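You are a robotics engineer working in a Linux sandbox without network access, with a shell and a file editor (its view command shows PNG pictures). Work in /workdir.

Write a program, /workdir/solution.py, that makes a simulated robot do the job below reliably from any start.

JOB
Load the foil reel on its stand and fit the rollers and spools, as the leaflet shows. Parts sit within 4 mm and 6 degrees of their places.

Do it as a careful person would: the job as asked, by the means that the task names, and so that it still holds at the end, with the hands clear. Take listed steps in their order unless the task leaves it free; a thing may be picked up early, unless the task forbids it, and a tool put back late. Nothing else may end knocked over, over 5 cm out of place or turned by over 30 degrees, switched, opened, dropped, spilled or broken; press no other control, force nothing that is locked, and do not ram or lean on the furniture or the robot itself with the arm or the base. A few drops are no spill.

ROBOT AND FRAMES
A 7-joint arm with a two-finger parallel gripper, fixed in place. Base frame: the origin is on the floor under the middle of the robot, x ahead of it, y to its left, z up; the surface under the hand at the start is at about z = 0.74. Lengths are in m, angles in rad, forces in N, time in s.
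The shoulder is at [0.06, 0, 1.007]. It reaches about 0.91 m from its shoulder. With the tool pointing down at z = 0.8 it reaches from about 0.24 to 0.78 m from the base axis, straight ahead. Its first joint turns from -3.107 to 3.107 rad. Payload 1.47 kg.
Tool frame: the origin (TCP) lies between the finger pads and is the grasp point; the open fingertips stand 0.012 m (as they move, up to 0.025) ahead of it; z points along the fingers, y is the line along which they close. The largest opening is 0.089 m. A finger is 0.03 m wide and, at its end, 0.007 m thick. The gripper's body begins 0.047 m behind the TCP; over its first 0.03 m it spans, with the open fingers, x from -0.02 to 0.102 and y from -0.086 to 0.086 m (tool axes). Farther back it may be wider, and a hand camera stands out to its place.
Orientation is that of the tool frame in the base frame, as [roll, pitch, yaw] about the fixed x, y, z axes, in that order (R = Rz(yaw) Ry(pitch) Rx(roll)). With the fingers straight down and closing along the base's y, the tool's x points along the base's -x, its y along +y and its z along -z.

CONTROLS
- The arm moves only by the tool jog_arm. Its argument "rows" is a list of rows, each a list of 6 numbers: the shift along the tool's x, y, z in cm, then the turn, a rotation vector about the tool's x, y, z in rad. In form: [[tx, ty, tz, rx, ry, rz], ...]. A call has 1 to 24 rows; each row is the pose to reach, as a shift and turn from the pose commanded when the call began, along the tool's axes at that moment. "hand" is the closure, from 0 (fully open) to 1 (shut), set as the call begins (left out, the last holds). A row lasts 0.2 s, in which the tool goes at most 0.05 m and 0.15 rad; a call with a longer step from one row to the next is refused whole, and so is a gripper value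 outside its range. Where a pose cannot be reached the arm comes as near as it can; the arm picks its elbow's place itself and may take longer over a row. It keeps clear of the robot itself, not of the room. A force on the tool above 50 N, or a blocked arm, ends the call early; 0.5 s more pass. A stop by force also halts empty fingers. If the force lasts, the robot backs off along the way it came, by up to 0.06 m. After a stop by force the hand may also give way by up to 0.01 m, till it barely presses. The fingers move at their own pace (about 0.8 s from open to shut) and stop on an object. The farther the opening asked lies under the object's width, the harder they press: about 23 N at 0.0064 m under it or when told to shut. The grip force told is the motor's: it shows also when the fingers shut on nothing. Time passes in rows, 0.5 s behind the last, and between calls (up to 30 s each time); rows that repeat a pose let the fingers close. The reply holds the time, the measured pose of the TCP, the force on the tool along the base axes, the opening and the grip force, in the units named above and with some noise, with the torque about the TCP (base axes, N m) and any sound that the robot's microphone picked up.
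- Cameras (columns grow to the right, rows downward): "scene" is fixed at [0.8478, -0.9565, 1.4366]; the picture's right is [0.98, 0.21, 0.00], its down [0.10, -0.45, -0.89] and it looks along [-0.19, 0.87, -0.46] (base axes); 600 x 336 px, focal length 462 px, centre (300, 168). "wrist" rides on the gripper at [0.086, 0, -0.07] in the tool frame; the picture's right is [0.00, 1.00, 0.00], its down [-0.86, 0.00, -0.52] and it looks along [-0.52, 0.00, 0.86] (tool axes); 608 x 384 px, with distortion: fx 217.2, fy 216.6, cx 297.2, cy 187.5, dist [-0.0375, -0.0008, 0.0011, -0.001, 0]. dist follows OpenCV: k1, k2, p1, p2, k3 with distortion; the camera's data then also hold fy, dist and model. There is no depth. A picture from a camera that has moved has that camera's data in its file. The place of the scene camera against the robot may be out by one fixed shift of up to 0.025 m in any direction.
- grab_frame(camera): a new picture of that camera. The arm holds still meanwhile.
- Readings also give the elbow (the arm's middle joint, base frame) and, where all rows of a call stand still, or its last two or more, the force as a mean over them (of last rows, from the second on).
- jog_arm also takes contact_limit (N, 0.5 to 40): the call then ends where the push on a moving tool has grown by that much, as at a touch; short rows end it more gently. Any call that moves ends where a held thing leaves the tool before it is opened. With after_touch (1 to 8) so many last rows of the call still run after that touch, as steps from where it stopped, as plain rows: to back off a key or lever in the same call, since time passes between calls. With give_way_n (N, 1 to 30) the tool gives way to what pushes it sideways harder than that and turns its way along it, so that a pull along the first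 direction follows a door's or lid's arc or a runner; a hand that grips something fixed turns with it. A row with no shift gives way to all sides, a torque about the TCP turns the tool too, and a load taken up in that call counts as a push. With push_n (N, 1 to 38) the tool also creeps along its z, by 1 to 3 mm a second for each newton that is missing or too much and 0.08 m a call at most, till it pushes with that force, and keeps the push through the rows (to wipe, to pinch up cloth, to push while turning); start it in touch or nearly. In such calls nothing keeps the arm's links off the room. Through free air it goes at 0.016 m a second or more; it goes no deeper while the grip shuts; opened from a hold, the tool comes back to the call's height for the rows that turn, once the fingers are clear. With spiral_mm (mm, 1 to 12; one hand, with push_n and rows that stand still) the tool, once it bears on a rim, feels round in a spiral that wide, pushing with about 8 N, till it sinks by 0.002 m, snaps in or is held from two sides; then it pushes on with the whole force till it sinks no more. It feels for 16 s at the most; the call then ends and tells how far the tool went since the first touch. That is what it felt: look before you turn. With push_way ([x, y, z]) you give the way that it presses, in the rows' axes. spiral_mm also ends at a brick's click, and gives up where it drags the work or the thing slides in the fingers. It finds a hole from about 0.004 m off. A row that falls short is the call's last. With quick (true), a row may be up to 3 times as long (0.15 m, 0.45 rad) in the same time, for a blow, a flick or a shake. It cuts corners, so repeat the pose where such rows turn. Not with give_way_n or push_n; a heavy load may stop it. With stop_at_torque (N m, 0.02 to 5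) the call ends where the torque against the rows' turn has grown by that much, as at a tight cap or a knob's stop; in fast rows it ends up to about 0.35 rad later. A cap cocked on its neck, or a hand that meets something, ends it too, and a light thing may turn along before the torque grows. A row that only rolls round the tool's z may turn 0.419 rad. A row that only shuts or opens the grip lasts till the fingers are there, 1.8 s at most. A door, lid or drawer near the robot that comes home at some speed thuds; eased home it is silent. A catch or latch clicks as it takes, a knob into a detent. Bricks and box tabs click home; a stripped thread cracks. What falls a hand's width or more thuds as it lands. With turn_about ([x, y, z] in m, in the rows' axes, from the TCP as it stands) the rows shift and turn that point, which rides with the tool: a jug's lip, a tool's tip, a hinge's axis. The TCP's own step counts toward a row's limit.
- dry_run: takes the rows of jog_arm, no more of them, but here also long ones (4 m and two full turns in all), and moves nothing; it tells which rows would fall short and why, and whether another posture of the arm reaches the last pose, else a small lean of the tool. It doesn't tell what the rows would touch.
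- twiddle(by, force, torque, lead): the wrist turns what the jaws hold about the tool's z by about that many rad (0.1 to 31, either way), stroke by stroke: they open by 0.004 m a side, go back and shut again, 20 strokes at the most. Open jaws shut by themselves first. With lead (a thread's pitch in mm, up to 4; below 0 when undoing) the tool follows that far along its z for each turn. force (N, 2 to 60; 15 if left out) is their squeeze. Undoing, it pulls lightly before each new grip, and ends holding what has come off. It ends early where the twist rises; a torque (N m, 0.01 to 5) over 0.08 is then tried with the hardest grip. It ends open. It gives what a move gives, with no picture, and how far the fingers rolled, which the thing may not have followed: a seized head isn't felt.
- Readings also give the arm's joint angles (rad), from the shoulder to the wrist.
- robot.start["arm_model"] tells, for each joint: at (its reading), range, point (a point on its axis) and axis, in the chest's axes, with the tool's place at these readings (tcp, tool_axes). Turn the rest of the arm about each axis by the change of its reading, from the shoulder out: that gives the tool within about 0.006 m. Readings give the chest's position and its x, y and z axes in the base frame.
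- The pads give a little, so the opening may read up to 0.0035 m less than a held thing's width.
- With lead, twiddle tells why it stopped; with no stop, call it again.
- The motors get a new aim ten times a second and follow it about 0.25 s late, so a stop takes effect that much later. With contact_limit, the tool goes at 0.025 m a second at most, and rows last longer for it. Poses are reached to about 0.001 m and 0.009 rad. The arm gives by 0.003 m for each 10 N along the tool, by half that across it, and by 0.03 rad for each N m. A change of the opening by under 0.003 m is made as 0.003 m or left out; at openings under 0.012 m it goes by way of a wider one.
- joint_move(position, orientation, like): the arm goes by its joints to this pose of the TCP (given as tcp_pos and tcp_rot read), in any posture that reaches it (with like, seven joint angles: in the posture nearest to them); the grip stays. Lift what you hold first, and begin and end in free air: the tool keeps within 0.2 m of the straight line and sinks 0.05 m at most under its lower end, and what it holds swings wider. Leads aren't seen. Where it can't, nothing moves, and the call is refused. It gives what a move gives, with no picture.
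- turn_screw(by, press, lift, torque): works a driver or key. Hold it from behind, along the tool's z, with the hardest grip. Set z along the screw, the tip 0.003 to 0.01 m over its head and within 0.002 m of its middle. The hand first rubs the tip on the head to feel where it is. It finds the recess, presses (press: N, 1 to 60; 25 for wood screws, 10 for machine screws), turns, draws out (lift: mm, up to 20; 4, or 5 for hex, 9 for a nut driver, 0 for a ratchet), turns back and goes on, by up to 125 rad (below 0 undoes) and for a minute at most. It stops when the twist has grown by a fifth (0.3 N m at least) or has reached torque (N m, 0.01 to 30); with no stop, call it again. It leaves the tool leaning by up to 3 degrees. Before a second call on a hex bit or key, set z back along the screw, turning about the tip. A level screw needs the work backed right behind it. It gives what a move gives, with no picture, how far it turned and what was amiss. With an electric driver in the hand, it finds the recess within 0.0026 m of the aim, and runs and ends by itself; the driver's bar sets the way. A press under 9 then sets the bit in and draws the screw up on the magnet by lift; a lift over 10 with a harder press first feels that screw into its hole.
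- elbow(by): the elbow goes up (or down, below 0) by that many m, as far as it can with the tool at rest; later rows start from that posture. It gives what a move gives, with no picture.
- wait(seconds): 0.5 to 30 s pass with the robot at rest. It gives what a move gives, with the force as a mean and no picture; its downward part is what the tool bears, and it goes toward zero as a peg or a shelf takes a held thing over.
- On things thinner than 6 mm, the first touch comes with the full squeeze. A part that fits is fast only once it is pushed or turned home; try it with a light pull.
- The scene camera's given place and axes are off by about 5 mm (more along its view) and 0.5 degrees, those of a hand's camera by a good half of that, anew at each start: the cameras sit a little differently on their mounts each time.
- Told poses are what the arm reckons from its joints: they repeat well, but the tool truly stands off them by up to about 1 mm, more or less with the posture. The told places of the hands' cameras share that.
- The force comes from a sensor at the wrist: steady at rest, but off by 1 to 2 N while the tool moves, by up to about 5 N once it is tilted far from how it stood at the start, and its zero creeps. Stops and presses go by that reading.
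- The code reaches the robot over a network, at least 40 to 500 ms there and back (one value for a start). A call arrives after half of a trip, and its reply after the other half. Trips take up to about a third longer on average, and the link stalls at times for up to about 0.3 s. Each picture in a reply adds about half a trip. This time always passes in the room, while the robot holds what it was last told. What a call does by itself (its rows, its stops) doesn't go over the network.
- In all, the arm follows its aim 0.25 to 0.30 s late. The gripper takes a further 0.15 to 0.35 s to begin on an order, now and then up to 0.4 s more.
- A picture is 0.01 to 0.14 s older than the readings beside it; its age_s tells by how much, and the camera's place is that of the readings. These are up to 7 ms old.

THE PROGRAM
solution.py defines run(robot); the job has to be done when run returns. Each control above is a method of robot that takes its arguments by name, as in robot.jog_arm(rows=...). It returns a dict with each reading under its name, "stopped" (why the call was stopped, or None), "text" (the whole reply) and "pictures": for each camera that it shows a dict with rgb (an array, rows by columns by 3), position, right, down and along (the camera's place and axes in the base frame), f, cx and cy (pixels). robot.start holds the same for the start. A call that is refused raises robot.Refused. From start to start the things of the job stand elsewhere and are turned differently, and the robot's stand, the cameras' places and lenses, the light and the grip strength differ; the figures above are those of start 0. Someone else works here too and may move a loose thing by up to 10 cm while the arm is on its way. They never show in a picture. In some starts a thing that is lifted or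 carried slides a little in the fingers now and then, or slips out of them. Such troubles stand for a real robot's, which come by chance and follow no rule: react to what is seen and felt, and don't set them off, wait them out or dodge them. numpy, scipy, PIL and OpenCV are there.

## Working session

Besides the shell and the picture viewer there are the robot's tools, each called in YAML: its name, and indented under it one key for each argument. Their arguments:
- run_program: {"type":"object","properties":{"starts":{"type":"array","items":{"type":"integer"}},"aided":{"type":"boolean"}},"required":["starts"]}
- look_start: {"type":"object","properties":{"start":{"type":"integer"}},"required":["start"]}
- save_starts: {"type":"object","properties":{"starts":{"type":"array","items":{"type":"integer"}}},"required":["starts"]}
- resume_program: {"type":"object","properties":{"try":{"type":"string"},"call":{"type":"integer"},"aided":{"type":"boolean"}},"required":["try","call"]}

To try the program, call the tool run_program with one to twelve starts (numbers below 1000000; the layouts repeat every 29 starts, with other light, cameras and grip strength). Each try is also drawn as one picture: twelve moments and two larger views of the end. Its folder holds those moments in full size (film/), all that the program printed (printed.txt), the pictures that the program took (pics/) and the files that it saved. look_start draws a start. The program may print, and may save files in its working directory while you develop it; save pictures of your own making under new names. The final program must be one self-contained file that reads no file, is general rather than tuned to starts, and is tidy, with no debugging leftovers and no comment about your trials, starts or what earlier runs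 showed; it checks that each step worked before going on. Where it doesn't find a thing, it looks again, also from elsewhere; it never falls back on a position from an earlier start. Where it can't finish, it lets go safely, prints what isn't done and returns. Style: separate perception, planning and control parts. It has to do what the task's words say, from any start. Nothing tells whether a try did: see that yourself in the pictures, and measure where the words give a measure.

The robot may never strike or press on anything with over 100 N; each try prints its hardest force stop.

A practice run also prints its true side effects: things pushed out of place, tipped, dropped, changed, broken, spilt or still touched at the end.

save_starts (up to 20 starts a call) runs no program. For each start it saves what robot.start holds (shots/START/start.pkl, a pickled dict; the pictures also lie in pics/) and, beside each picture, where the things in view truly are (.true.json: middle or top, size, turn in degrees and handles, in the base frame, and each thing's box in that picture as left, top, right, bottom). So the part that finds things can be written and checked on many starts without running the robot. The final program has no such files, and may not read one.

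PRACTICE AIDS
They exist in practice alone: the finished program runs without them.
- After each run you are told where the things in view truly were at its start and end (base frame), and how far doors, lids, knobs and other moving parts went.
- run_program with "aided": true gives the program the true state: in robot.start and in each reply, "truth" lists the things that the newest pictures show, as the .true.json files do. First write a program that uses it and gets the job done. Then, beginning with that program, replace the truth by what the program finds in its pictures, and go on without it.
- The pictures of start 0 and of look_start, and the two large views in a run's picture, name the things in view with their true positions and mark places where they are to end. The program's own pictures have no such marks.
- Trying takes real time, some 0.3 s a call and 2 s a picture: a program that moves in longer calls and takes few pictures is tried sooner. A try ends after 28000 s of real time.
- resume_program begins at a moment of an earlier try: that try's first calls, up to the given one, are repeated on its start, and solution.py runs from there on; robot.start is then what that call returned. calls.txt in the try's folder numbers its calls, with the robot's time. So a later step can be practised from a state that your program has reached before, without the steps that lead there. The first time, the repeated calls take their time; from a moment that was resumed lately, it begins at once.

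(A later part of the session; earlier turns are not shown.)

```bash
cd /workdir && sed -n 330,600p src/c_perception.py
```

```text
class Scene:
    """What is known of the board, the camera's mount and the parts, and how views add to it."""

    def __init__(self):
        self.board, self.mount = np.eye(4), np.eye(4)
        self.white = BOARD_TINT
        self.parts = job_parts()
        self.refuted = []  # spots where a close look did not show what was expected

    def solids(self, without=None):
        known = [part.solid() for part in self.parts if part.pose is not None and part is not without]
        return STAND + HOLDERS + CRADLES + known

    def align(self, views, board_spreads, mount_spreads, stages, held=(), astray=0):
        """Fits the stand's edges in the views: by the board's pose, the mount and an error of each view.

        Each stage gives the reach of the search for edges in pixels, and the spread of a view's error in mm;
        astray is how many mm the stand may at first show off its place.
        """
        moved = np.zeros((len(views) + 2, 6))
        board, mount = self.board, self.mount

        def outline(k):
            self.board, self.mount = board @ nudge(moved[0]), mount @ nudge(moved[1])
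            camera = views[k].told @ self.mount
            views[k].place(camera @ nudge(-moved[k + 2]) @ invert(camera) @ self.board, self.mount)
            hiders = self.solids() + [kind.solid(views[k].tool @ hold) for kind, hold in held]
            return views[k].outline(STAND + HOLDERS + [BOARD_RIM], hiders)

        for k, view in enumerate(views if astray else ()):
            shifts = astray * np.array(list(itertools.product(*[np.linspace(-1, 1, count) for count in (29, 29, 5)])))
            edges, axes = outline(k), view.camera[:3, :3]
            moved[k + 2, :3] = -view.best_shift(*edges, shifts * [1, 1, 0.6] @ axes.T, 2 * astray) @ axes
        for reach, slack in stages:
            blocks = []
            for k, view in enumerate(views):
                points, tangents = outline(k)
                slopes, offsets, distinct = view.match(points, tangents, reach)
                rows = np.zeros((len(points),) + moved.shape)
                rows[:, 0] = twist_rows(points, slopes, np.eye(4))
                rows[:, 1] = rows[:, k + 2] = -twist_rows(points, slopes, view.camera)
                doubt = np.where(points[:, 2] < -1, 0.2, 1)  # the board's rim is bevelled
                blocks.append((rows.reshape(len(points), moved.size), offsets, distinct * doubt))
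            rows, offsets, weights = (np.concatenate(column) for column in zip(*blocks))
            spreads = np.concatenate([board_spreads, mount_spreads] + [spreads_of(slack, 0.1 + slack / 30)] * len(views))
            moved += robust_step(rows, offsets, weights, spreads, moved.ravel(), reach).reshape(-1, 6)
        return [view.agreement(*outline(k)) for k, view in enumerate(views)]

    def find_board(self, view):
        """Finds the board in a view from above; tells whether the stand's edges bear it out."""
        stages = [(reach, 0) for reach in (9, 7, 5, 4, 3, 2, 2)]
        for _, self.board in guess_boards(view):
            if self.align([view], spreads_of(20, (0.3, 0.3, 3)), spreads_of(0, 0), stages)[0] > 0.5:
                return True
        return False

    def calibrate(self, views):
        """Finds the camera's mount, the board's pose and the board's tint; tells whether the views agree on them."""
        stages = [(4, 4), (4, 3), (3, 2), (3, 1), (2, 0.5), (2, 0.5), (1.5, 0.5)]
        for astray in (20, 10, 10, 14):
            agreements = self.align(views, spreads_of(10, (0.15, 0.15, 2)), spreads_of(4, 0.5), stages, astray=astray)
            if astray < 20 and min(agreements) > 0.6:
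                break
        spots = np.array([(x, y, 0.1) for x in range(-420, 421, 20) for y in range(-160, 161, 20)])
        pixels = [np.round(view.project(spots[view.shows(spots, self.solids(), 6)])).astype(int) for view in views]
        self.white = np.median(np.vstack([view.tint[p[:, 1], p[:, 0]] for view, p in zip(views, pixels)]), 0)
        return np.mean(agreements) > 0.5

    def register(self, view, held=()):
        """Settles where a new view was taken from, as far as the stand shows in it."""
        self.align([view], spreads_of(0, 0), spreads_of(0, 0), [(3, 0.5), (2, 0.5), (1.5, 0.5)], held)
        return view

    def in_sight(self, part, at, view):
        """The share of the part's edges, of those that it does not hide itself, that the view would show."""
        solid = part.kind.solid(at)
        points, _ = solid.edges(view.eye, 3)
        return view.shows(points[~solid.hides(view.eye, points)], self.solids(part)).mean()

    def tinted(self, part, at, views):
        """How much of the part's tint the views show where they should; a half where they cannot tell."""
        points, hiders = apply(at, part.kind.skin), self.solids(part) + [part.kind.solid(at)]
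        matches = []
        for view in views:
            pixels = np.unique(np.round(view.project(points[view.shows(points, hiders)])).astype(int), axis=0)
            matches.extend(misfit(view.tint[pixels[:, 1], pixels[:, 0]] - self.white, part.kind) < 5)
        doubt = 60 if part.kind is REEL else 2
        return (np.sum(matches) + doubt / 2) / (len(matches) + doubt)

    def fit(self, part, guess, views, spreads, reaches=(5, 3, 2, 1.5)):
        """The pose near the guess that fits the views best, and how well they agree with it."""
        def fit_from(start):
            return fit_part(views, part.kind.image, start, level_pivot(start), spreads, self.solids(part) + [BOARD], reaches)

        at, agreement = fit_from(guess)
        if part.kind is PIN and agreement < PLAIN and self.tinted(part, at, views) > 0.3:
            head = shift(apply(at, PIN.tinted.middle))  # either edge of its thin shank may be taken for the other
            others = [fit_from(head @ turn(rad(degrees) * Z) @ invert(head) @ guess) for degrees in (-6, 6)]
            at, agreement = max(others + [(at, agreement)], key=lambda fit: fit[1])
        return at, agreement + (0.1 * self.tinted(part, at, views) if part.kind is PIN else 0)

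    def check(self, part, guess, views, spreads, least=SURE):
        """The part's pose near the guess if the views bear it out, else None."""
        views = [view for view in views if self.in_sight(part, guess, view) > 0.3]
        if views:
            at, agreement = self.fit(part, guess, views, spreads)
            plain = PLAIN - (0.2 if part.seated else 0.08)  # its neighbours on the stand hide much of its tint
            tinted = self.tinted(part, at, views)  # where its edges are faint, its tint has to speak for it
            if agreement > plain or (tinted > 0.15 and agreement > least - 0.2 * max(tinted - 0.3, 0)):
                return at
        return None

    def close_check(self, part, view, others):
        """The part's pose unless the close view shows that it is not there, refined by the other views."""
        if self.in_sight(part, part.pose, view) <= 0.3:
            return part.pose
        at = self.check(part, part.pose, [view], spreads_of((4, 4, 0.4), (0.5, 2, 6)))
        if at is None:
            if part.kind is not PIN or self.tinted(part, part.pose, [view]) < 0.3:
                self.refuted.append(part.pose[:3, 3])
            return None
        both = self.check(part, at, others + [view], spreads_of((2, 2, 0.6), 2)) if others else None
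        return at if both is None else both

    def on_its_way(self, part, views):
        """The part's pose if the views show it anywhere on the run to its seat, else None."""
        found, most = None, PLAIN - 0.12
        for before in np.arange(0, part.run - 10, 5):
            guess = shift(-before * part.way) @ part.seat
            seen = [view for view in views if self.in_sight(part, guess, view) > 0.3]
            if seen and self.tinted(part, guess, seen) > 0.25:
                at, agreement = self.fit(part, guess, seen, spreads_of(3, 4), wide_reaches(part.kind))
                if agreement > most:
                    found, most = at, agreement
        return found

    def blobs(self, part, view):
        """Patches of the part's tint that no known thing accounts for, those of the likeliest size first."""
        kind, found = part.kind, []
        known = [solid for solid in self.solids(part) if solid.corners[:, 2].max() > PLATE_Z]
        if kind is REEL:  # it is tall enough to stand in front of most things, and only brass and cork look like it
            known = [other.solid() for other in self.parts if other.kind in (CORK, COLLAR) and other.pose is not None]
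        likeness = view.likeness(kind, self.white) * ~view.cover(view.hand, view.tool, 3) * ~view.cover(known, margin=1)
        for least in (0.2, 0.5):  # the table's wood may pass the lower mark and run together with the part
            mask = cv2.morphologyEx((likeness > least).astype(np.uint8), cv2.MORPH_OPEN, np.ones((2, 2), np.uint8))
            mask = cv2.morphologyEx(mask, cv2.MORPH_CLOSE, np.ones((5, 5), np.uint8))
            count, labels, stats, centres = cv2.connectedComponentsWithStats(mask)
            for k in range(1, count):
                spot, area = view.ground(centres[k], kind.radius)[0], stats[k, cv2.CC_STAT_AREA]
                size = area / (1.4 * kind.tinted.reach * view.focal[0] / np.linalg.norm(spot - view.eye)) ** 2
                if 0.07 < size < 6 and on_free_table(spot, kind.radius):
                    blob = labels == k
                    if not any(np.any(blob & wider) and area > 0.7 * np.count_nonzero(wider) for _, wider in found):
                        found.append((abs(np.log(size)) + least, blob))
        return [blob for _, blob in sorted(found, key=lambda entry: entry[0])[:5]]

    def guesses(self, part, view, blob):
        """The likeliest ways in which the part could lie to make that patch: flat on a top, then propped up."""
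        kind, found = part.kind, []
        rows, columns = np.nonzero(blob)
        hull = cv2.fillConvexPoly(blob.astype(np.uint8), cv2.convexHull(np.column_stack([columns, rows])), 1) > 0
        margin = int(np.sqrt(len(rows))) + 5
        window = np.s_[max(rows.min() - margin, 0):rows.max() + margin, max(columns.min() - margin, 0):columns.max() + margin]
        middle = view.ground([columns.mean(), rows.mean()], kind.radius)[0]
        hiders = [solid for solid in self.solids(part) if solid.corners[:, 2].max() > kind.radius
                  and np.linalg.norm(solid.middle - view.eye) < np.linalg.norm(middle - view.eye)]
        hidden = ~blob & (view.cover(view.hand, view.tool, 3) | view.cover(hiders, margin=1))
        open_to_view = ~hidden[window]
        patch = hull[window] & open_to_view
        centre = np.argwhere(patch).mean(0)[::-1] + [window[1].start, window[0].start]
        for at, resting in kind.attitudes:
            at, aim = at.copy(), centre
            height, offset = -apply(at, kind.cloud)[:, 2].min(), at[:3, :3] @ kind.tinted.middle
            floor = support_height(kind, shift(view.ground(aim, height + offset[2])[0] - offset) @ at)
            for _ in range(2):
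                at[:3, 3] = view.ground(aim, floor + height + offset[2])[0] - offset
                cover = view.cover([kind.tinted], at, window=window, whole=True) & open_to_view
                if cover.any():
                    aim = aim + centre - np.argwhere(cover).mean(0)[::-1] - [window[1].start, window[0].start]
            solid = kind.image(at)
            points, tangents = solid.edges(view.eye, max(1.5, kind.radius / 8))
            u, v = np.clip(view.project(points), 0, view.size - 1).astype(int).T
            clear = ~solid.hides(view.eye, points) & ~hidden[v, u]
            found.append((np.count_nonzero(cover & patch) / np.count_nonzero(cover | patch)
                          + view.agreement(points[clear], tangents[clear], 1.5), resting, at))
        found.sort(key=lambda guess: -guess[0])
        return [at for _, resting, at in found if resting][:4] + [at for _, resting, at in found if not resting][:3]

    def gaps(self, part, at):
        """How far the part stands off each thing round it, or (below zero) cuts into it, nearest first."""
        points = apply(at, part.kind.cloud)
        near = [solid for solid in self.solids(part) + [BOARD, TABLE]
                if np.linalg.norm(solid.middle - at[:3, 3]) < solid.reach + part.kind.body.reach + 30]
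        gaps = [np.min(solid.distance(points)) for solid in near]
        return sorted(max(gap, 0) if solid in CRADLES else gap for solid, gap in zip(near, gaps)) + [np.inf]

    def settle(self, part, at, views):
        """The better of two fits near a pose, lying still on a flat top or propped between two things, and its merit."""
        at, agreement = self.fit(part, at, views, spreads_of(4, 10), wide_reaches(part.kind))
        nearest, second = self.gaps(part, at)[:2]
        fits = [(at, agreement - min(0.05 + 0.03 * max(abs(nearest) - 2, 0) + 0.02 * max(second - 3, 0), 0.25))]
        rest = at_rest(part.kind, at)
        if abs(rest[2, 3] - at[2, 3]) < 9 and abs(rest[:3, 2] @ at[:3, 2]) > np.cos(rad(20)):
            sight = at[:3, 3] - views[0].eye
            rest[:2, 3] += sight[:2] * (rest[2, 3] - at[2, 3]) / min(sight[2], -30)
            rest, agreement = self.fit(part, rest, views, spreads_of((4, 4, 0), (0, 0, 6)))
            fits.append((rest, agreement - 0.05 * max(abs(self.gaps(part, rest)[0]) - 1.5, 0)))
        return max(fits, key=lambda fit: fit[1])

    def measure(self, part, views):
        """The part's pose near where it is thought to be, if the views bear it out; it takes two to tell its height."""
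        at, views = part.pose, [view for view in views if self.in_sight(part, part.pose, view) > 0.3]
        if len(views) > 1 and not part.engaged:
            at, merit = self.settle(part, at, views)
            better = self.search(part, views, merit + 0.1) if merit < PLAIN - 0.1 else None
            at = at if better is None else better
        return self.check(part, at, views, spreads_of((4, 4, 0.3), (0.5, 1, 6)))

    def search(self, part, views, least=0.0):
        """The part's pose, wherever it shows in the views with more than the least merit; None if it does not."""
        best, most = None, max(least, SURE + (0.18 if part.kind is REEL else 0.05))  # crinkled foil shows edges everywhere
        hiders, reaches = self.solids(part) + [BOARD], wide_reaches(part.kind)
        twins = [other for other in self.parts if other.kind is part.kind and other is not part and other.pose is not None]
        for view in views:
            for blob in self.blobs(part, view):
                for guess in self.guesses(part, view, blob):
                    ray = frame(guess[:3, 3], guess[:3, 3] - view.eye)
                    at, agreement = fit_part([view], part.kind.image, guess, ray, spreads_of((8, 8, 3), 10), hiders, reaches)
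                    if agreement < SURE - 0.15:
                        continue
                    seen = [other for other in views if other is view or self.in_sight(part, at, other) > 0.4]
                    at, merit = self.settle(part, at, seen)
                    if any(np.linalg.norm((twin.pose - at)[:3, 3]) < 1.4 * part.kind.radius for twin in twins):
                        continue
                    merit += 0.03 * len(seen) - 0.15 * sum(np.linalg.norm(at[:3, 3] - spot) < 15 for spot in self.refuted)
                    if merit > most and self.tinted(part, at, [view]) > (0.45 if part.kind is REEL else 0.3):
                        best, most = at, merit
                    if most > PLAIN + 0.08 * (part.kind is PIN):
                        return best
            if most > PLAIN:
                break
        return best

    def update(self, views, but=None):
        """Notes which loose parts the views miss in their places, and seeks the missing ones."""
        for part in self.parts:
            if part is but or part.pose is None or part.seated:
                continue
            good = [view for view in views if self.in_sight(part, part.pose, view) > 0.7
                    and np.linalg.norm(view.eye - part.pose[:3, 3]) < 200 + 3 * part.kind.body.reach]
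            if good and self.check(part, part.pose, good, spreads_of(3, 3), 0.3) is None:
                part.lose(part.pose)
        self.seek_missing(views)

    def seek_missing(self, views):
        for part in self.parts:
            if part.pose is None and part.lost_at is not None and np.linalg.norm((part.lost_at - part.seat[:3, 3])[:2]) < part.run + 20:
                part.pose = self.on_its_way(part, views)
            if part.pose is None:
                part.pose = self.search(part, views)

    def fit_held(self, part, hold, view):
        """The part's pose in the hand, near the supposed one; None if the view does not bear it out."""
        guess, closing = view.tool @ hold, view.tool[:3, 1]
        along = np.clip(apply(invert(hold), [0, 0, 10])[2], -part.kind.half_length, part.kind.half_length)
        grip = apply(view.tool, [0, 0, 15]) if part.kind is REEL else apply(guess, along * Z)
        across = np.cross(closing, guess[:3, 3] - view.eye)
        pivot = frame(grip, np.cross(across, closing), across)  # y from pad to pad, z about along the line of sight
        at = (fit_hanging if part.kind is REEL else fit_clamped)(part.kind, view, guess, pivot, self.solids(part))
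        return None if at is None else invert(view.tool) @ at
```

```bash
cd /workdir && cat src/e_control.py
```

```text
# =============================================================================
# Control
# =============================================================================

class Setback(Exception):
    """A step did not work; the part is tried again from a fresh look."""


class Arm:
    """The robot's controls, in mm and poses of the base frame."""

    MOST_ROWS = 24

    def __init__(self, robot):
        self.robot, self.reading = robot, robot.start

    @property
    def tool(self):
        return tool_pose(self.reading)

    @property
    def joints(self):
        return np.array(self.reading["joint angles"], float)

    @property
    def opening(self):
        return 1000 * self.reading["opening"]

    @property
    def force(self):
        return np.array(self.reading["ft_force"], float)

    def call(self, control, **arguments):
        """Uses one of the controls; tells whether the call ran to its end."""
        try:
            self.reading = control(**arguments)
        except self.robot.Refused as refusal:
            raise Setback(f"the robot refused a move ({refusal})") from refusal
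        return not self.reading["stopped"]

    def jog(self, poses, **options):
        """Goes through the poses, one to a row."""
        steps = [invert(self.tool) @ at for at in poses]
        rows = [[*map(float, step[:3, 3] / 10), *map(float, turn_vector(step))] for step in steps]
        return self.call(self.robot.jog_arm, rows=rows, **options)

    def glide(self, goal, stride, **options):
        """Goes straight to the goal, by stride mm a row; tells whether nothing stopped it."""
        while True:
            start = self.tool
            way = invert(start) @ goal
            count = int(max(np.linalg.norm(way[:3, 3]) / stride, np.linalg.norm(turn_vector(way)) / 0.04)) + 1
            if not self.jog([between(start, goal, (k + 1) / count) for k in range(min(count, self.MOST_ROWS))], **options):
                return False
            if count <= self.MOST_ROWS:
                return True
            if np.abs(self.tool - start).max() < min(stride, 0.3):
                return False

    def trace(self, poses):
        """Follows closely spaced poses at a gentle pace; tells whether nothing stopped it."""
        steps = [max(np.linalg.norm((b - a)[:3, 3]) / 20, angle_of(a, b) / 0.09) for a, b in zip(poses, poses[1:])]
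        progress = np.r_[0, np.cumsum(steps)]
        places = np.interp(np.linspace(0, progress[-1], int(progress[-1]) + 2)[1:], progress, np.arange(len(poses)))
        rows = [between(poses[int(k)], poses[min(int(k) + 1, len(poses) - 1)], k % 1) for k in places]
        return all(self.jog(rows[k:k + self.MOST_ROWS]) for k in range(0, len(rows), self.MOST_ROWS))

    def swing(self, goal, joints):
        """Goes by the joints to the goal, unless the robot declines; tells whether nothing stopped it."""
        orientation = Rotation.from_matrix(goal[:3, :3]).as_euler("xyz")
        with contextlib.suppress(Setback):
            return self.call(self.robot.joint_move, position=(goal[:3, 3] / 1000).tolist(),
                             orientation=orientation.tolist(), like=joints.tolist())
        return True

    def run_leg(self, poses, joints, gently):
        """Goes along the poses, briskly by the joints or gently in rows, and ends in the given posture."""
        if not gently and not self.swing(poses[-1], joints):
            return False
        if not is_close(self.tool, poses[-1], 4, 2) and not self.trace(poses):
            return False
        return np.abs(self.joints - joints).max() < 0.15 or self.swing(poses[-1], joints)  # rows let the elbow stray

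    def set_opening(self, opening):
        self.jog([self.tool], hand=float(np.clip(1 - opening / MAX_OPENING, 0, 1)))

    def pause(self):
        self.call(self.robot.wait, seconds=0.5)

    def view(self, opening=None):
        picture = self.robot.grab_frame(camera="wrist")["pictures"]["wrist"]
        return View(picture, self.tool, self.opening if opening is None else opening)


class Hand:
    """Moves about the board, looks, and takes and leaves parts; poses are in the board frame."""

    STIFFNESS = 6.7  # N for each mm that the arm gives sideways
    SHUT = 2.5  # the opening under which nothing is between the pads
    BRISK_LEG, GENTLE_LEG = (0.9, 0.9, 0.9, 1.2, 1.2, 1.2, 3.0), (0.6, 0.9, 0.9, 1.2, 0.6, 0.9, 1.0)  # turns of the joints

    def __init__(self, arm, scene, planner):
        self.arm, self.scene, self.planner = arm, scene, planner
        self.board = None                # the board's pose by the newest view
        self.part = self.grasp = None    # what the hand holds, and how

    # ----- moving

    @property
    def tool(self):
        return invert(self.board) @ self.arm.tool

    def cloud(self):
        cloud = hand_cloud(max(self.arm.opening, 19))
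        return np.vstack([cloud, apply(self.grasp.hold, self.part.kind.cloud)]) if self.part else cloud

    def mind_grip(self):
        """Notices a part that has left the fingers, and draws them clear of wherever it went."""
        if self.part and self.arm.opening < (self.SHUT if self.grasp.makeshift else 0.6 * self.grasp.width):
            part = self.part
            self.let_go(min(self.grasp.width + 4, MAX_OPENING))
            part.lose(part.pose)
            raise Setback("it slipped out of the fingers")

    def glide(self, tool, stride, limit):
        """Goes straight to a pose unless the push on the tool grows by the limit; tells whether it got there."""
        free = self.arm.glide(self.board @ tool, stride, **({"contact_limit": limit} if limit else {}))
        if self.part and not free:
            self.arm.pause()
        self.mind_grip()
        return free

    def step(self, tool):
        """A move of a few mm, to ease a push or to correct the aim."""
        self.glide(tool, 1.5, None)

    def travel(self, goal):
        """Goes to the goal through free air, if it can high enough to pass over things whose place is in doubt."""
        start, room = Move(self.tool, self.arm.joints), self.planner.room()
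        routes = (self.planner.route(start, goal, Load(self.cloud(), floor, self.grasp), room)
                  for floor in self.planner.floors(self.part))
        route = next(filter(None, routes), None)
        if route is None:
            raise Setback("there is no free way there")
        out, corners, entry = route
        done = out is start or self.glide(out.tool, 5, 12)
        for postures in self.planner.legs(corners, self.GENTLE_LEG if self.part else self.BRISK_LEG):
            done = done and self.arm.run_leg(self.planner.kinematics.forward(postures)[0], postures[-1], bool(self.part))
        if done and not is_close(self.tool, entry.tool, 1.5, 1):
            done = is_close(self.tool, entry.tool, 25, 10) and self.glide(entry.tool, 3, 8)
        if not (done and (entry is goal or self.glide(goal.tool, 5, 8))):
            self.arm.pause()
            self.mind_grip()
            raise Setback("the arm was stopped on its way")

    def back_off(self, aside=(0, 0, 0)):
        """Draws the open fingers clear of what they are round."""
        goal = shift(aside) @ self.tool @ shift(0, 0, -self.planner.STAND_OFF)
        return any(self.glide(goal, 4, limit) for limit in (8, 12, 16))

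    # ----- looking

    def look(self):
        self.mind_grip()
        held = [(self.part.kind, self.grasp.hold)] if self.part else []
        view = self.scene.register(self.arm.view(self.arm.opening + (1 if self.part else 0)), held)
        self.board = view.board
        return view

    def views_of(self, *sights, look=None, enough=np.inf):
        """Views from those of the sights (target, azimuth, dip, distance) that the arm can get to."""
        views = []
        for sight in sights:
            move = len(views) < enough and self.planner.lookout(*sight, self.arm.joints, self.cloud())
            if move:
                with contextlib.suppress(Setback):
                    self.travel(move)
                    views.append((look or self.look)())
        return views

    # ----- taking and leaving a part

    def close_in(self, part, move, views):
        """Comes up to the part, looks at it closely and goes on to the move; gives the pose aimed at."""
        def short_of(distance):
            return part.pose @ invert(expected) @ move.tool @ shift(0, 0, -distance)

        expected, stand_off = part.pose, self.planner.STAND_OFF
        self.arm.set_opening(move.gape)
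        try:
            self.travel(self.planner.near(move, shift(-stand_off * move.tool[:3, 2])))
        except Setback:
            self.planner.shun(move)
            raise
        part.pose = self.scene.close_check(part, self.look(), views)
        if part.pose is None:
            part.lose(expected)
            raise Setback("it is not where it was")
        if np.abs(apply(part.pose, part.kind.cloud) - apply(expected, part.kind.cloud)).max() > 4:
            raise Setback("it has moved")
        self.glide(short_of(stand_off - 4), 3, 6)
        if not (self.glide(short_of(12), 3, 6) and self.glide(short_of(0), 1.5, 5)):
            if np.linalg.norm((self.tool - short_of(0))[:3, 3]) > 2:
                self.back_off()
                self.planner.shun(move)
                raise Setback("the fingers touched something")
            self.step(self.tool @ shift(0, 0, -0.7))
        return short_of(0)

    def pick(self, part, grasp, take, views):
        aimed = self.close_in(part, take, views)
        if grasp.makeshift:
            self.glide(shift(-1.5 * Z) @ self.tool, 0.5, 3)
        self.arm.set_opening(0)
        self.arm.pause()
        width = self.arm.opening + 0.7
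        if width < self.SHUT + 1 if grasp.makeshift else abs(width - grasp.width) > 3.5:
            self.arm.set_opening(take.gape)
            self.back_off()
            self.planner.shun(take)
            raise Setback("the fingers did not close on it")
        miss = invert(self.tool) @ aimed  # the pads centre the part and square it, but leave the rest of the miss
        hold = shift(miss[:3, 3] * [1, 0, 1]) @ turn(turn_vector(miss) * Y) @ grasp.hold
        self.part, self.grasp = part, Grasp(hold, grasp.width, top=grasp.top, makeshift=grasp.makeshift)
        part.pose = None

    def lift(self, carry):
        gripped = self.tool
        for corner in carry:
            any(self.glide(corner @ gripped, 3, limit) for limit in (15, 20))

    def let_go(self, gape, aside=(0, 0, 0)):
        self.part.pose = self.tool @ self.grasp.hold
        self.part = self.grasp = None
        self.arm.set_opening(gape)
        self.back_off(aside)

    def aim(self, leave, goals, corner):
        """Brings the held part to a corner of its path to a goal, by how it shows in the hand; gives the move onto the goal."""
        part, grasp = self.part, self.grasp
        for _ in range(4):
            start = self.planner.near(leave, corner)
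            if self.planner.is_straight_run(self.tool, self.arm.joints, start, self.cloud()):
                self.glide(start.tool, 5, 8)
            else:
                self.travel(start)
            before = apply(grasp.hold, part.kind.cloud)
            hold = self.scene.fit_held(part, grasp.hold, self.look())
            if hold is None:
                raise Setback("it does not show in the hand as it should")
            grasp.hold = hold
            leave = self.planner.leaving(part, grasp, goals, leave.carry, leave)
            if leave is None:
                raise Setback("it lies badly in the hand")
            if np.abs(apply(hold, part.kind.cloud) - before).max() < 2.5 and angle_of(self.tool, corner @ leave.tool) < 0.3:
                return leave
        raise Setback("it does not keep still in the hand")

    def put_down(self, leave, goal):
        """Lowers the held part at the goal until it bears on the board, and lets it go."""
        above = self.planner.UP[0]
        self.travel(self.planner.near(leave, above))
        if not self.grasp.makeshift:
            with contextlib.suppress(Setback):
                leave = self.aim(leave, [goal], above)
        if self.part:
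            for aside in (0, 1.8, -1.8, 3.6, -3.6):  # a cone's flange has to find the slot in its cradle
                tool = shift(aside * X) @ leave.tool
                if self.glide(above @ tool, 3, 6) and self.glide(shift(3 * Z) @ tool, 2, 5):
                    self.glide(shift(-9 * Z) @ tool, 0.5, 2.5)
                if (self.tool - tool)[2, 3] < 5 or self.grasp.makeshift:
                    break
            part = self.part
            self.let_go(leave.gape)
            part.pose = at_rest(part.kind, part.pose)

    def empty(self):
        """Sets down what the hand still holds."""
        part = self.part
        for places in self.planner.resting_places(part, self.tool[:3, 3]) if part else ():
            goals = [goal for place in places for goal in self.planner.both_ways(place, part.kind.reversible)]
            leave = self.planner.leaving(part, self.grasp, goals, self.planner.UP)
            if leave is not None:
                with contextlib.suppress(Setback):
                    self.put_down(leave, leave.tool @ self.grasp.hold)
            if self.part is None:
                return
        if self.part:
            with contextlib.suppress(Setback):
                self.travel(self.planner.over_free_spot(part, self.tool, self.arm.joints))
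            with contextlib.suppress(Setback):
                self.glide(shift(-300 * Z) @ self.tool, 2, 4)
                self.let_go(min(self.grasp.width + 10, MAX_OPENING))

    # ----- seating a part

    def insert(self, home):
        """Runs the held part along its way until the tool is at home; tells whether the part may be let go."""
        def place():
            offset = self.tool[:3, 3] - home[:3, 3]
            return -offset @ way, offset - (offset @ way) * way

        part = self.part
        way, pressed = part.way, part.threaded and not part.short
        beyond = 4 if pressed else 0 if part.short else 1
        # how near to home a blocked part may be let go, at once and after some tries: one that goes downwards slides on by itself
        at_once, at_last, tries = (2.2, 15, 3) if part.threaded else (6.5, 24, 1) if part.kind is SPOOL else (6.5, 0, 0)
        self.arm.pause()
        tare, (left, _) = self.arm.force, place()
        centre, hunt, rim, shove, stalls = np.zeros(3), None, np.inf, 12, 0
        for _ in range(28):
            entering = left > part.run - 36
            slow = entering or left < 12
            to = max(left - (14 if part.threaded else 7), -beyond) if slow else max(left - 45, 8)
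            limit = shove if part.threaded and not entering else 6
            free = self.glide(shift(centre - to * way) @ home, 0.6 if slow else 2.5, limit)
            push, (left, beside) = (self.arm.force - tare) @ self.board[:3, :3], place()
            note("insert", left=left, free=free, push=push, beside=beside)
            resistance, blocked = -push @ way, not free or -push @ way > limit
            stalls += blocked and left < at_last
            if (blocked and left < at_once) or (left < 2.2 and to == -beyond) or (left < 0.4 and not pressed) or stalls > tries:
                self.step(shift(-max(resistance, 0) / self.STIFFNESS * way) @ self.tool)
                return True
            sideways = push + resistance * way
            if np.linalg.norm(sideways) > (4 if blocked else 1.5):
                centre = beside + sideways / self.STIFFNESS
            elif blocked:
                if left < rim - 3:
                    hunt, rim = HoleHunt(centre, way, (home @ self.planner.kinematics.camera)[:3, 2]), left
                centre = hunt.after_miss(beside)
            if blocked:
                shove = min(shove + 3, 18)
                self.step(shift(-1.5 * way) @ self.tool)
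                self.step(shift(centre - (left + 4) * way) @ home)
                left, _ = place()
        any(self.glide(shift(centre - part.run * way) @ home, 2.5, limit) for limit in (15, 20, 25))
        return False

    def seat(self, leave, engaged):
        """Takes the held part to its seat, by way of its lead-in unless it is on the last run already, and lets it go."""
        part = self.part
        goals = self.planner.both_ways(part.goal, part.kind.reversible)
        inner, outer = part.lead_in[0], part.lead_in[1:]
        home = False
        if engaged:
            goal = part.home_from(self.tool @ self.grasp.hold) @ self.tool
            self.glide(shift(((self.tool - goal)[:3, 3] @ part.way) * part.way) @ goal, 1, 10)
            home = self.insert(goal)
        for corner in () if engaged else outer:
            leave = self.aim(leave, goals, corner)
            self.glide(inner @ leave.tool, 5, 8)
        try:
            for _ in range(3):
                if not home:
                    leave = self.aim(leave, goals, inner)
                    self.step(inner @ leave.tool)
                    home = self.insert(leave.tool)
            if not home:
                raise Setback("it would not go in")
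        except Setback:
            if self.part:
                self.planner.shun(leave)
                for corner in outer:
                    self.glide(corner @ leave.tool, 5, 15)
            raise
        self.let_go(leave.gape, -2 * part.way * part.threaded)
```

```bash
cd /workdir && cat src/f_job.py dev.py drop.py show.py ed.py
```

```text
# =============================================================================
# The job
# =============================================================================

class Job:
    """Finds the stand and the parts, fits them in their order and checks the result."""

    TRIES = 10
    STAND_MIDDLE = np.array([-20.0, 10.0, 30.0])

    def __init__(self, robot):
        self.robot, self.scene = robot, Scene()
        self.planner = Planner(Kinematics(robot.start), self.scene)
        self.hand = Hand(Arm(robot), self.scene, self.planner)

    # ----- finding things

    def stand_views(self):
        """Views that may show the stand: the one at the start, then from above where the scene camera suggests."""
        yield View(self.robot.start["pictures"]["wrist"], tool_pose(self.robot.start))
        for azimuth, dip in ((90, 80), (180, 60), (0, 60)):
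            for _, board in guess_boards(View(self.robot.grab_frame(camera="scene")["pictures"]["scene"]))[:2]:
                self.scene.board = self.hand.board = board
                yield from self.hand.views_of((self.STAND_MIDDLE, azimuth, dip, 350), look=self.hand.arm.view)

    def survey(self):
        """Finds the board and the camera's mount, then the parts."""
        scene, hand = self.scene, self.hand
        for part in scene.parts:
            part.pose = part.cradle
        for view in self.stand_views():
            if scene.find_board(view):
                hand.board = scene.board
                sights = [(self.STAND_MIDDLE, azimuth, dip, 220) for azimuth, dip in ((180, 42), (270, 82), (90, 50), (0, 45))]
                views = [view] + hand.views_of(*sights, look=hand.arm.view)
                if len(views) > 3 and scene.calibrate(views):
                    break
        else:
            hand.board = None
            raise Setback("the stand was not found")
        hand.board = scene.board
        views += hand.views_of(((290, 10, 0), 30, 70, 270), ((330, 10, 0), 200, 65, 270))
        for part in scene.parts:
            if part.cradle is not None:
                part.pose = scene.check(part, part.cradle, views, spreads_of(2, 2))
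                part.lost_at = part.cradle[:3, 3] * [1, 1, 0]
        scene.seek_missing(views[::-1])
        for part in scene.parts:
            if part.pose is None:
                with contextlib.suppress(Setback):
                    self.find(part)

    def find(self, part):
        """Looks for a part round where it went missing, then all over the work, from more and more sides."""
        spots = [(330, 0, 0), (-330, 0, 0), (0, 0, 0), (-180, 230, 0)]
        if part.lost_at is not None:
            spots = [part.lost_at] + sorted(spots, key=lambda spot: np.linalg.norm(spot - part.lost_at))
        for sides in (((30, 70), (200, 65)), ((100, 50), (290, 65))):
            for spot in spots:
                self.scene.update(self.hand.views_of(*[(spot, azimuth, dip, 280) for azimuth, dip in sides]))
                if part.pose is not None:
                    return
        raise Setback("it was not found")

    def locate(self, part):
        """Makes sure, from some way off, where the part and its neighbours lie now; gives the views taken."""
        for _ in range(3):
            if part.pose is None:
                self.find(part)
            views = self.hand.views_of(*self.planner.sights(part), enough=1 if part.cradled else 2)
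            self.scene.update(views, but=part)
            if not any(self.scene.in_sight(part, part.pose, view) > 0.4 for view in views):
                return []
            expected = part.pose
            part.pose = self.scene.measure(part, views)
            if part.pose is not None:
                return views
            part.lose(expected)
            self.scene.seek_missing(views)
        raise Setback("it is not where it seemed to be")

    def confirm(self, part):
        """Sees where a part has come to rest after it was let go at its seat."""
        expected, views = part.pose, [self.hand.look()]
        part.pose = self.scene.check(part, expected, views, spreads_of(2, 2))
        for azimuth, dip in ((150, 55), (60, 55)):
            if not part.seated:
                part.pose = expected
                views += self.hand.views_of((expected[:3, 3], azimuth, dip, 140 + part.kind.body.reach))
                part.pose = self.scene.check(part, expected, views[-1:], spreads_of(3, 3))
        if part.pose is None:
            part.lose(expected)
            self.scene.seek_missing(views)

    def inspect(self):
        """Measures every part on the stand anew, and leaves the hand well above it."""
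        views = self.hand.views_of(*[(self.STAND_MIDDLE + (0, 0, 25), azimuth, dip, 240)
                                     for azimuth, dip in ((150, 50), (40, 50), (90, 75))])
        for part in self.scene.parts:
            fits = (self.scene.check(part, guess, views, spreads_of(3, 3)) for guess in (part.seat, part.pose))
            at = next((at for at in fits if at is not None), None)
            if at is not None:
                part.pose = at
            elif not part.threaded and any(self.scene.in_sight(part, part.seat, view) > 0.3 for view in views):
                part.lose(part.seat)  # those on the shaft are shut in by the pin

    # ----- fitting the parts

    def attempt(self, part):
        """Takes the part to its seat or, where no grasp allows that, to a place from which one does."""
        views = self.locate(part)
        if part.seated:
            return
        engaged, straight = part.engaged, self.planner.plan(part)
        plan = (straight or self.planner.relocation(part, grasps_of(part.kind))
                or self.planner.relocation(part, self.planner.pinches(part)))
        if plan is None:
            self.planner.cramped = True
            part.lose(part.pose)
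            raise Setback("no grasp reaches it")
        grasp, take, leave = plan
        self.hand.pick(part, grasp, take, views)
        if not (straight and engaged):
            self.hand.lift(take.carry)
        if straight:
            self.hand.seat(leave, engaged)
            self.confirm(part)
        else:
            self.hand.put_down(leave, leave.tool @ grasp.hold)

    def fit(self, part):
        self.planner.cramped = False
        for _ in range(self.TRIES):
            if part.seated:
                return
            try:
                self.attempt(part)
            except (Setback, ValueError) as trouble:
                print(f"{part.kind.name}: {trouble}.")
                self.hand.empty()
        if not part.seated:
            raise Setback(f"the {part.kind.name} could not be fitted")

    def withdraw(self):
        """Leaves the hand empty and well above the work."""
        if self.hand.board is not None:
            with contextlib.suppress(Setback, ValueError):
                self.hand.empty()
                self.hand.views_of((self.STAND_MIDDLE, 90, 75, 300), look=self.hand.arm.pause)

    def run(self):
        try:
            self.survey()
            for _ in range(3):
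                for part in self.scene.parts:
                    self.fit(part)
                self.inspect()
                if all(part.seated for part in self.scene.parts):
                    break
        except Exception as trouble:
            print(f"Stopped: {trouble}.")
            self.withdraw()
        missing = [part.kind.name for part in self.scene.parts if not part.seated]
        print("Not done: " + ", ".join(missing) + "." if missing else "All parts are in their places.")


def run(robot):
    Job(robot).run()


# ---- development hooks (not part of the final program)
import pickle as _pk, time as _tm
np.set_printoptions(precision=2, suppress=True, linewidth=200)
_N = [0]
import builtins as _bi
def print(*a, flush=False, **k):
    with open("log.txt", "a") as f: _bi.print(*a, file=f, **k)
    if a and isinstance(a[0], str) and a[0][:1] not in " -=": _bi.print(*a, **k)
def _six(T): return np.r_[T[:3, 3], np.degrees(turn_vector(T))]
def note(what, **kw):
    print("   ", what, *(f"{k}={_six(v) if getattr(v,'shape',0)==(4,4) else np.round(v,2) if isinstance(v,(float,np.ndarray)) else v}" for k, v in kw.items()), flush=True)
def _wrap(cls, name, after):
    old = getattr(cls, name)
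    def new(self, *a, **k):
        t = _tm.process_time(); r = old(self, *a, **k); after(self, r, _tm.process_time() - t, *a, **k); return r
    setattr(cls, name, new)
def _view(self, opening=None):
    picture = self.robot.grab_frame(camera="wrist")["pictures"]["wrist"]
    _N[0] += 1; op = self.opening if opening is None else opening
    _pk.dump((picture, self.tool, op), open(f"v{_N[0]:03d}.pkl", "wb")); print(f"  view {_N[0]} t={self.reading['time']:.0f}")
    return View(picture, self.tool, op)
Arm.view = _view
def _stop(self, r, t, *a, **k):
    if self.reading["stopped"]: print("    STOP", self.reading["stopped"][:70], self.reading["ft_force"])
_wrap(Arm, "jog", _stop)
def _sw(self, r, t, goal, joints):
    _stop(self, r, t)
    if np.abs(self.joints - joints).max() > 0.1 or np.abs(self.tool - goal).max() > 2.5: print("    swing", joints, self.joints, _six(invert(goal) @ self.tool))
_wrap(Arm, "swing", _sw)
_wrap(Arm, "trace", lambda s, r, t, poses: print("    trace", r, len(poses), s.joints, _six(invert(poses[-1]) @ s.tool), "zmax", poses[:, 2, 3].max().round() - 752))
_wrap(Arm, "set_opening", lambda s, r, t, o: print(f"    opening {o:.1f} -> {s.opening:.1f} F={s.reading['grasp_force']}"))
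_wrap(Scene, "calibrate", lambda s, r, t, v: (note("calibrate", agree=r, mount=s.mount, board=s.board, white=s.white), _pk.dump((s.board, s.mount, s.white), open("cal.pkl", "wb"))))
_wrap(Scene, "register", lambda s, r, t, *a: note("register", d=invert(r.tool) @ invert(s.board) @ r.told_tool))
def _p(T): return None if T is None else np.r_[T[:3, 3], T[:3, 2]]
_wrap(Scene, "check", lambda s, r, t, part, g, *a: note("check " + part.kind.name, at=_p(r), d=None if r is None else r[:3, 3] - g[:3, 3], agree=_A[0]))
_wrap(Scene, "search", lambda s, r, t, part, *a: note("search " + part.kind.name, at=_p(r), t=t))
_wrap(Scene, "settle", lambda s, r, t, part, at, v: len(v) > 1 and _M[0] and note("settle", at=_p(r[0]), merit=r[1]))
_M = [False]; _ms = Scene.measure
def _measure(s, *a):
    _M[0] = True; r = _ms(s, *a); _M[0] = False; return r
Scene.measure = _measure
_wrap(Scene, "fit_held", lambda s, r, t, part, hold, v: note("held", d=None if r is None else np.r_[r[:3, 3] - hold[:3, 3], np.degrees(np.cross(hold[:3, 2], r[:3, 2]))], agree=_A[0], t=t))
_A = [0.0]; _fp = fit_part
def fit_part(*a, **k):
    r = _fp(*a, **k); _A[0] = r[1]; return r
def _plan(s, r, t, part, *a):
    if a and not isinstance(a[0], list): return
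    print(f"== {part.kind.name} {t:.1f}s", "NONE" if r is None else f"G{r[0].cost:.1f} w{r[0].width:.1f}{'M' if r[0].makeshift else ''} {_p(r[0].hold)} take z{r[1].tool[:3,2]} x{r[1].tool[:3,0]} c{r[1].cost:.1f} leave z{r[2].tool[:3,2]} x{r[2].tool[:3,0]} c{r[2].cost:.1f}", flush=True)
_wrap(Planner, "plan", _plan); _wrap(Planner, "relocation", _plan)
_wrap(Hand, "pick", lambda s, r, t, *a: note("gripped", opening=s.arm.opening, force=np.array(s.arm.reading["ft_force"]), q=s.arm.joints))
_wrap(Planner, "route", lambda s, r, t, a, b, load, room: (r is None or t > 2) and note("route", found=r is not None, floor=load.floor, t=t))
_wrap(Job, "confirm", lambda s, r, t, p: note("confirm", errors=None if p.pose is None else np.array(p.errors(p.pose)), seated=p.seated))
_wrap(Job, "inspect", lambda s, r, t: [note("final " + p.kind.name, errors=None if p.pose is None else np.array(p.errors(p.pose))) for p in s.scene.parts])

class _Count:
    def __init__(self, robot, n=0): self._r, self.n, self.start, self.Refused = robot, n, robot.start, robot.Refused
    def __getattr__(self, name):
        f = getattr(self._r, name)
        def call(**k):
            self.n += 1
            try: return f(**k)
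            except self.Refused as e: print("    REFUSED", name, str(e)[:200], np.round(k.get("like", 0), 2)); raise
        return call
def _dump(job):
    s = job.scene
    _pk.dump(dict(board=s.board, mount=s.mount, white=s.white, now=job.hand.board, kin=job.planner.kinematics.__dict__, n=job.robot.n, views=_N[0],
                  parts=[{k: v for k, v in p.__dict__.items() if k != "kind"} for p in s.parts]), open(f"state{job.robot.n:03d}.pkl", "wb"))
def _restore(robot, path):
    d = _pk.load(open(path, "rb")); old = Kinematics.__init__
    Kinematics.__init__ = lambda self, start: self.__dict__.update(d["kin"])
    job = Job(_Count(robot, d["n"])); Kinematics.__init__ = old; s = job.scene
    s.board, s.mount, s.white, job.hand.board, _N[0] = d["board"], d["mount"], d["white"], d["now"], d["views"]
    for p, q in zip(s.parts, d["parts"]): p.__dict__.update({k: q[k] for k in q if k in ("pose", "lost_at")})
    _pk.dump((s.board, s.mount, s.white), open("cal.pkl", "wb"))
    job.survey = lambda: None
    return job
_fit = Job.attempt
_T = {}
class _Abort(BaseException): pass
def _fit2(self, part):
    if _T.get('part') is not part: _T.update({'part': part, id(part): self.hand.arm.reading['time']})
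    if self.hand.arm.reading['time'] - _T[id(part)] > 900: raise _Abort
    print(f"-- call {self.robot.n} t={self.hand.arm.reading['time']:.0f}: {part.kind.name}", flush=True); _dump(self); return _fit(self, part)
Job.attempt = _fit2
def _job(robot):
    if robot.start["time"] > 1: return _restore(robot, open("/workdir/resume.txt").read().strip())
    return Job(_Count(robot))
def run(robot):
    try: _job(robot).run()
    except _Abort: print("DEV ABORT")

import traceback as _tb
_wd = Job.withdraw
def _wd2(self): print(_tb.format_exc()); _wd(self)
Job.withdraw = _wd2


# ---- development hook: lets each part fall once on its way, to practise the recovery
import os as _os
_R = np.random.default_rng(int(_os.getcwd().split("start")[-1]) if "start" in _os.getcwd() else 0)
_H, _BUDGET = [None], {}
_oinit = Hand.__init__
def _hinit(self, *a): _oinit(self, *a); _H[0] = self
Hand.__init__ = _hinit
_ojog = Arm.jog
_SPAN = {CORK: 420, CONE: 600, REEL: 800, COLLAR: 420, PIN: 450, ROLLER: 420, SPOOL: 480}
def _djog(self, poses, **options):
    part = _H[0].part
    if part is None or "hand" in options: return _ojog(self, poses, **options)
    left = _BUDGET.setdefault(id(part), _R.uniform(15, _SPAN[part.kind]) if part.kind is CORK or _R.random() < 0.55 else np.inf)
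    way = np.cumsum(np.linalg.norm(np.diff(np.array([self.tool] + list(poses))[:, :3, 3], axis=0), axis=1))
    if way[-1] < left:
        _BUDGET[id(part)] -= way[-1]; return _ojog(self, poses, **options)
    _BUDGET[id(part)] = np.inf
    _ojog(self, poses[:int(np.searchsorted(way, left)) + 1], **options)
    print("    FORCED DROP", part.kind.name, _p(_H[0].tool @ _H[0].grasp.hold))
    self.set_opening(min(_H[0].grasp.width + 8, 89)); self.pause(); self.reading = dict(self.reading, opening=0.0)
    return False
Arm.jog = _djog
_opause = Arm.pause
def _dpause(self):
    fake = self.reading["opening"] == 0.0 and _H[0].part is not None
    _opause(self)
    if fake: self.reading = dict(self.reading, opening=0.0)
Arm.pause = _dpause
# show.py run out scale cols view[:x0,y0,x1,y1]...  draws the model over saved views
from tscene import *
def loadv(run,n,sc):
    pic,tool,op=pickle.load(open(f'{run}/v{n:03d}.pkl','rb')); v=View(pic,tool,op); v.rgb=pic['rgb']; return v
def scene_of(run):
    sc=Scene(); sc.board,sc.mount,sc.white=pickle.load(open(f'{run}/cal.pkl','rb'))
    for p in sc.parts: p.pose=p.cradle
    return sc
def draw(v,solids,hiders,box_=(0,0,608,384),sc=1,margin=1.5):
    x0,y0,x1,y1=box_
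    im=cv2.resize((255*(v.rgb[y0:y1,x0:x1,::-1]/255.)**.8).astype(np.uint8),None,fx=sc,fy=sc,interpolation=cv2.INTER_CUBIC)
    if solids:
        P,T=v.outline(solids,hiders,margin)
        for u in v.project(P): cv2.circle(im,(int((u[0]-x0+.5)*sc),int((u[1]-y0+.5)*sc)),0 if sc<3 else 1,(0,255,0),-1)
    return im
def sheet(ims,cols,out='v/a.png'):
    h=max(i.shape[0] for i in ims); w=max(i.shape[1] for i in ims)
    ims=[np.pad(i,((0,h-i.shape[0]),(0,w-i.shape[1]),(0,0))) for i in ims]
    while len(ims)%cols: ims.append(np.zeros_like(ims[0]))
    cv2.imwrite(out,np.vstack([np.hstack(ims[k:k+cols]) for k in range(0,len(ims),cols)]))
def state(path):
    d=pickle.load(open(path,'rb')); sc=Scene(); sc.board,sc.mount,sc.white=d['board'],d['mount'],d['white']
    for p,q in zip(sc.parts,d['parts']): p.pose,p.lost_at=q['pose'],q['lost_at']
    K=Kinematics.__new__(Kinematics); K.__dict__.update(d['kin']); return sc,Planner(K,sc)
def note(*a,**k): pass
def P_(T): return None if T is None else np.r_[T[:3, 3], T[:3, 2]]
np.set_printoptions(precision=2,suppress=True,linewidth=200)
if __name__=='__main__':
    run=sys.argv[1]; sc=scene_of(run); ims=[]
    for n in sys.argv[3:]:
        v=loadv(run,int(n),sc); sc.register(v); ims.append(draw(v,STAND+HOLDERS+[p.solid() for p in sc.parts if p.pose is not None],sc.solids()))
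    sheet(ims,int(sys.argv[2]))
_p=P_
def sub(path, old, new, n=1):
    s=open(path).read(); assert s.count(old)>=1, (path, old); assert n!=1 or s.count(old)==1, (path, old, s.count(old)); open(path,'w').write(s.replace(old,new))
def between_(path, a, b, new):
    s=open(path).read(); assert s.count(a)==1,(path,a,s.count(a)); i=s.index(a); j=len(s) if b is None else s.index(b,i+1); open(path,'w').write(s[:i]+new+s[j:])
A,B,C,D,E_,F=[f'src/{x}.py' for x in ('a_geometry','b_models','c_perception','d_planning','e_control','f_job')]
```

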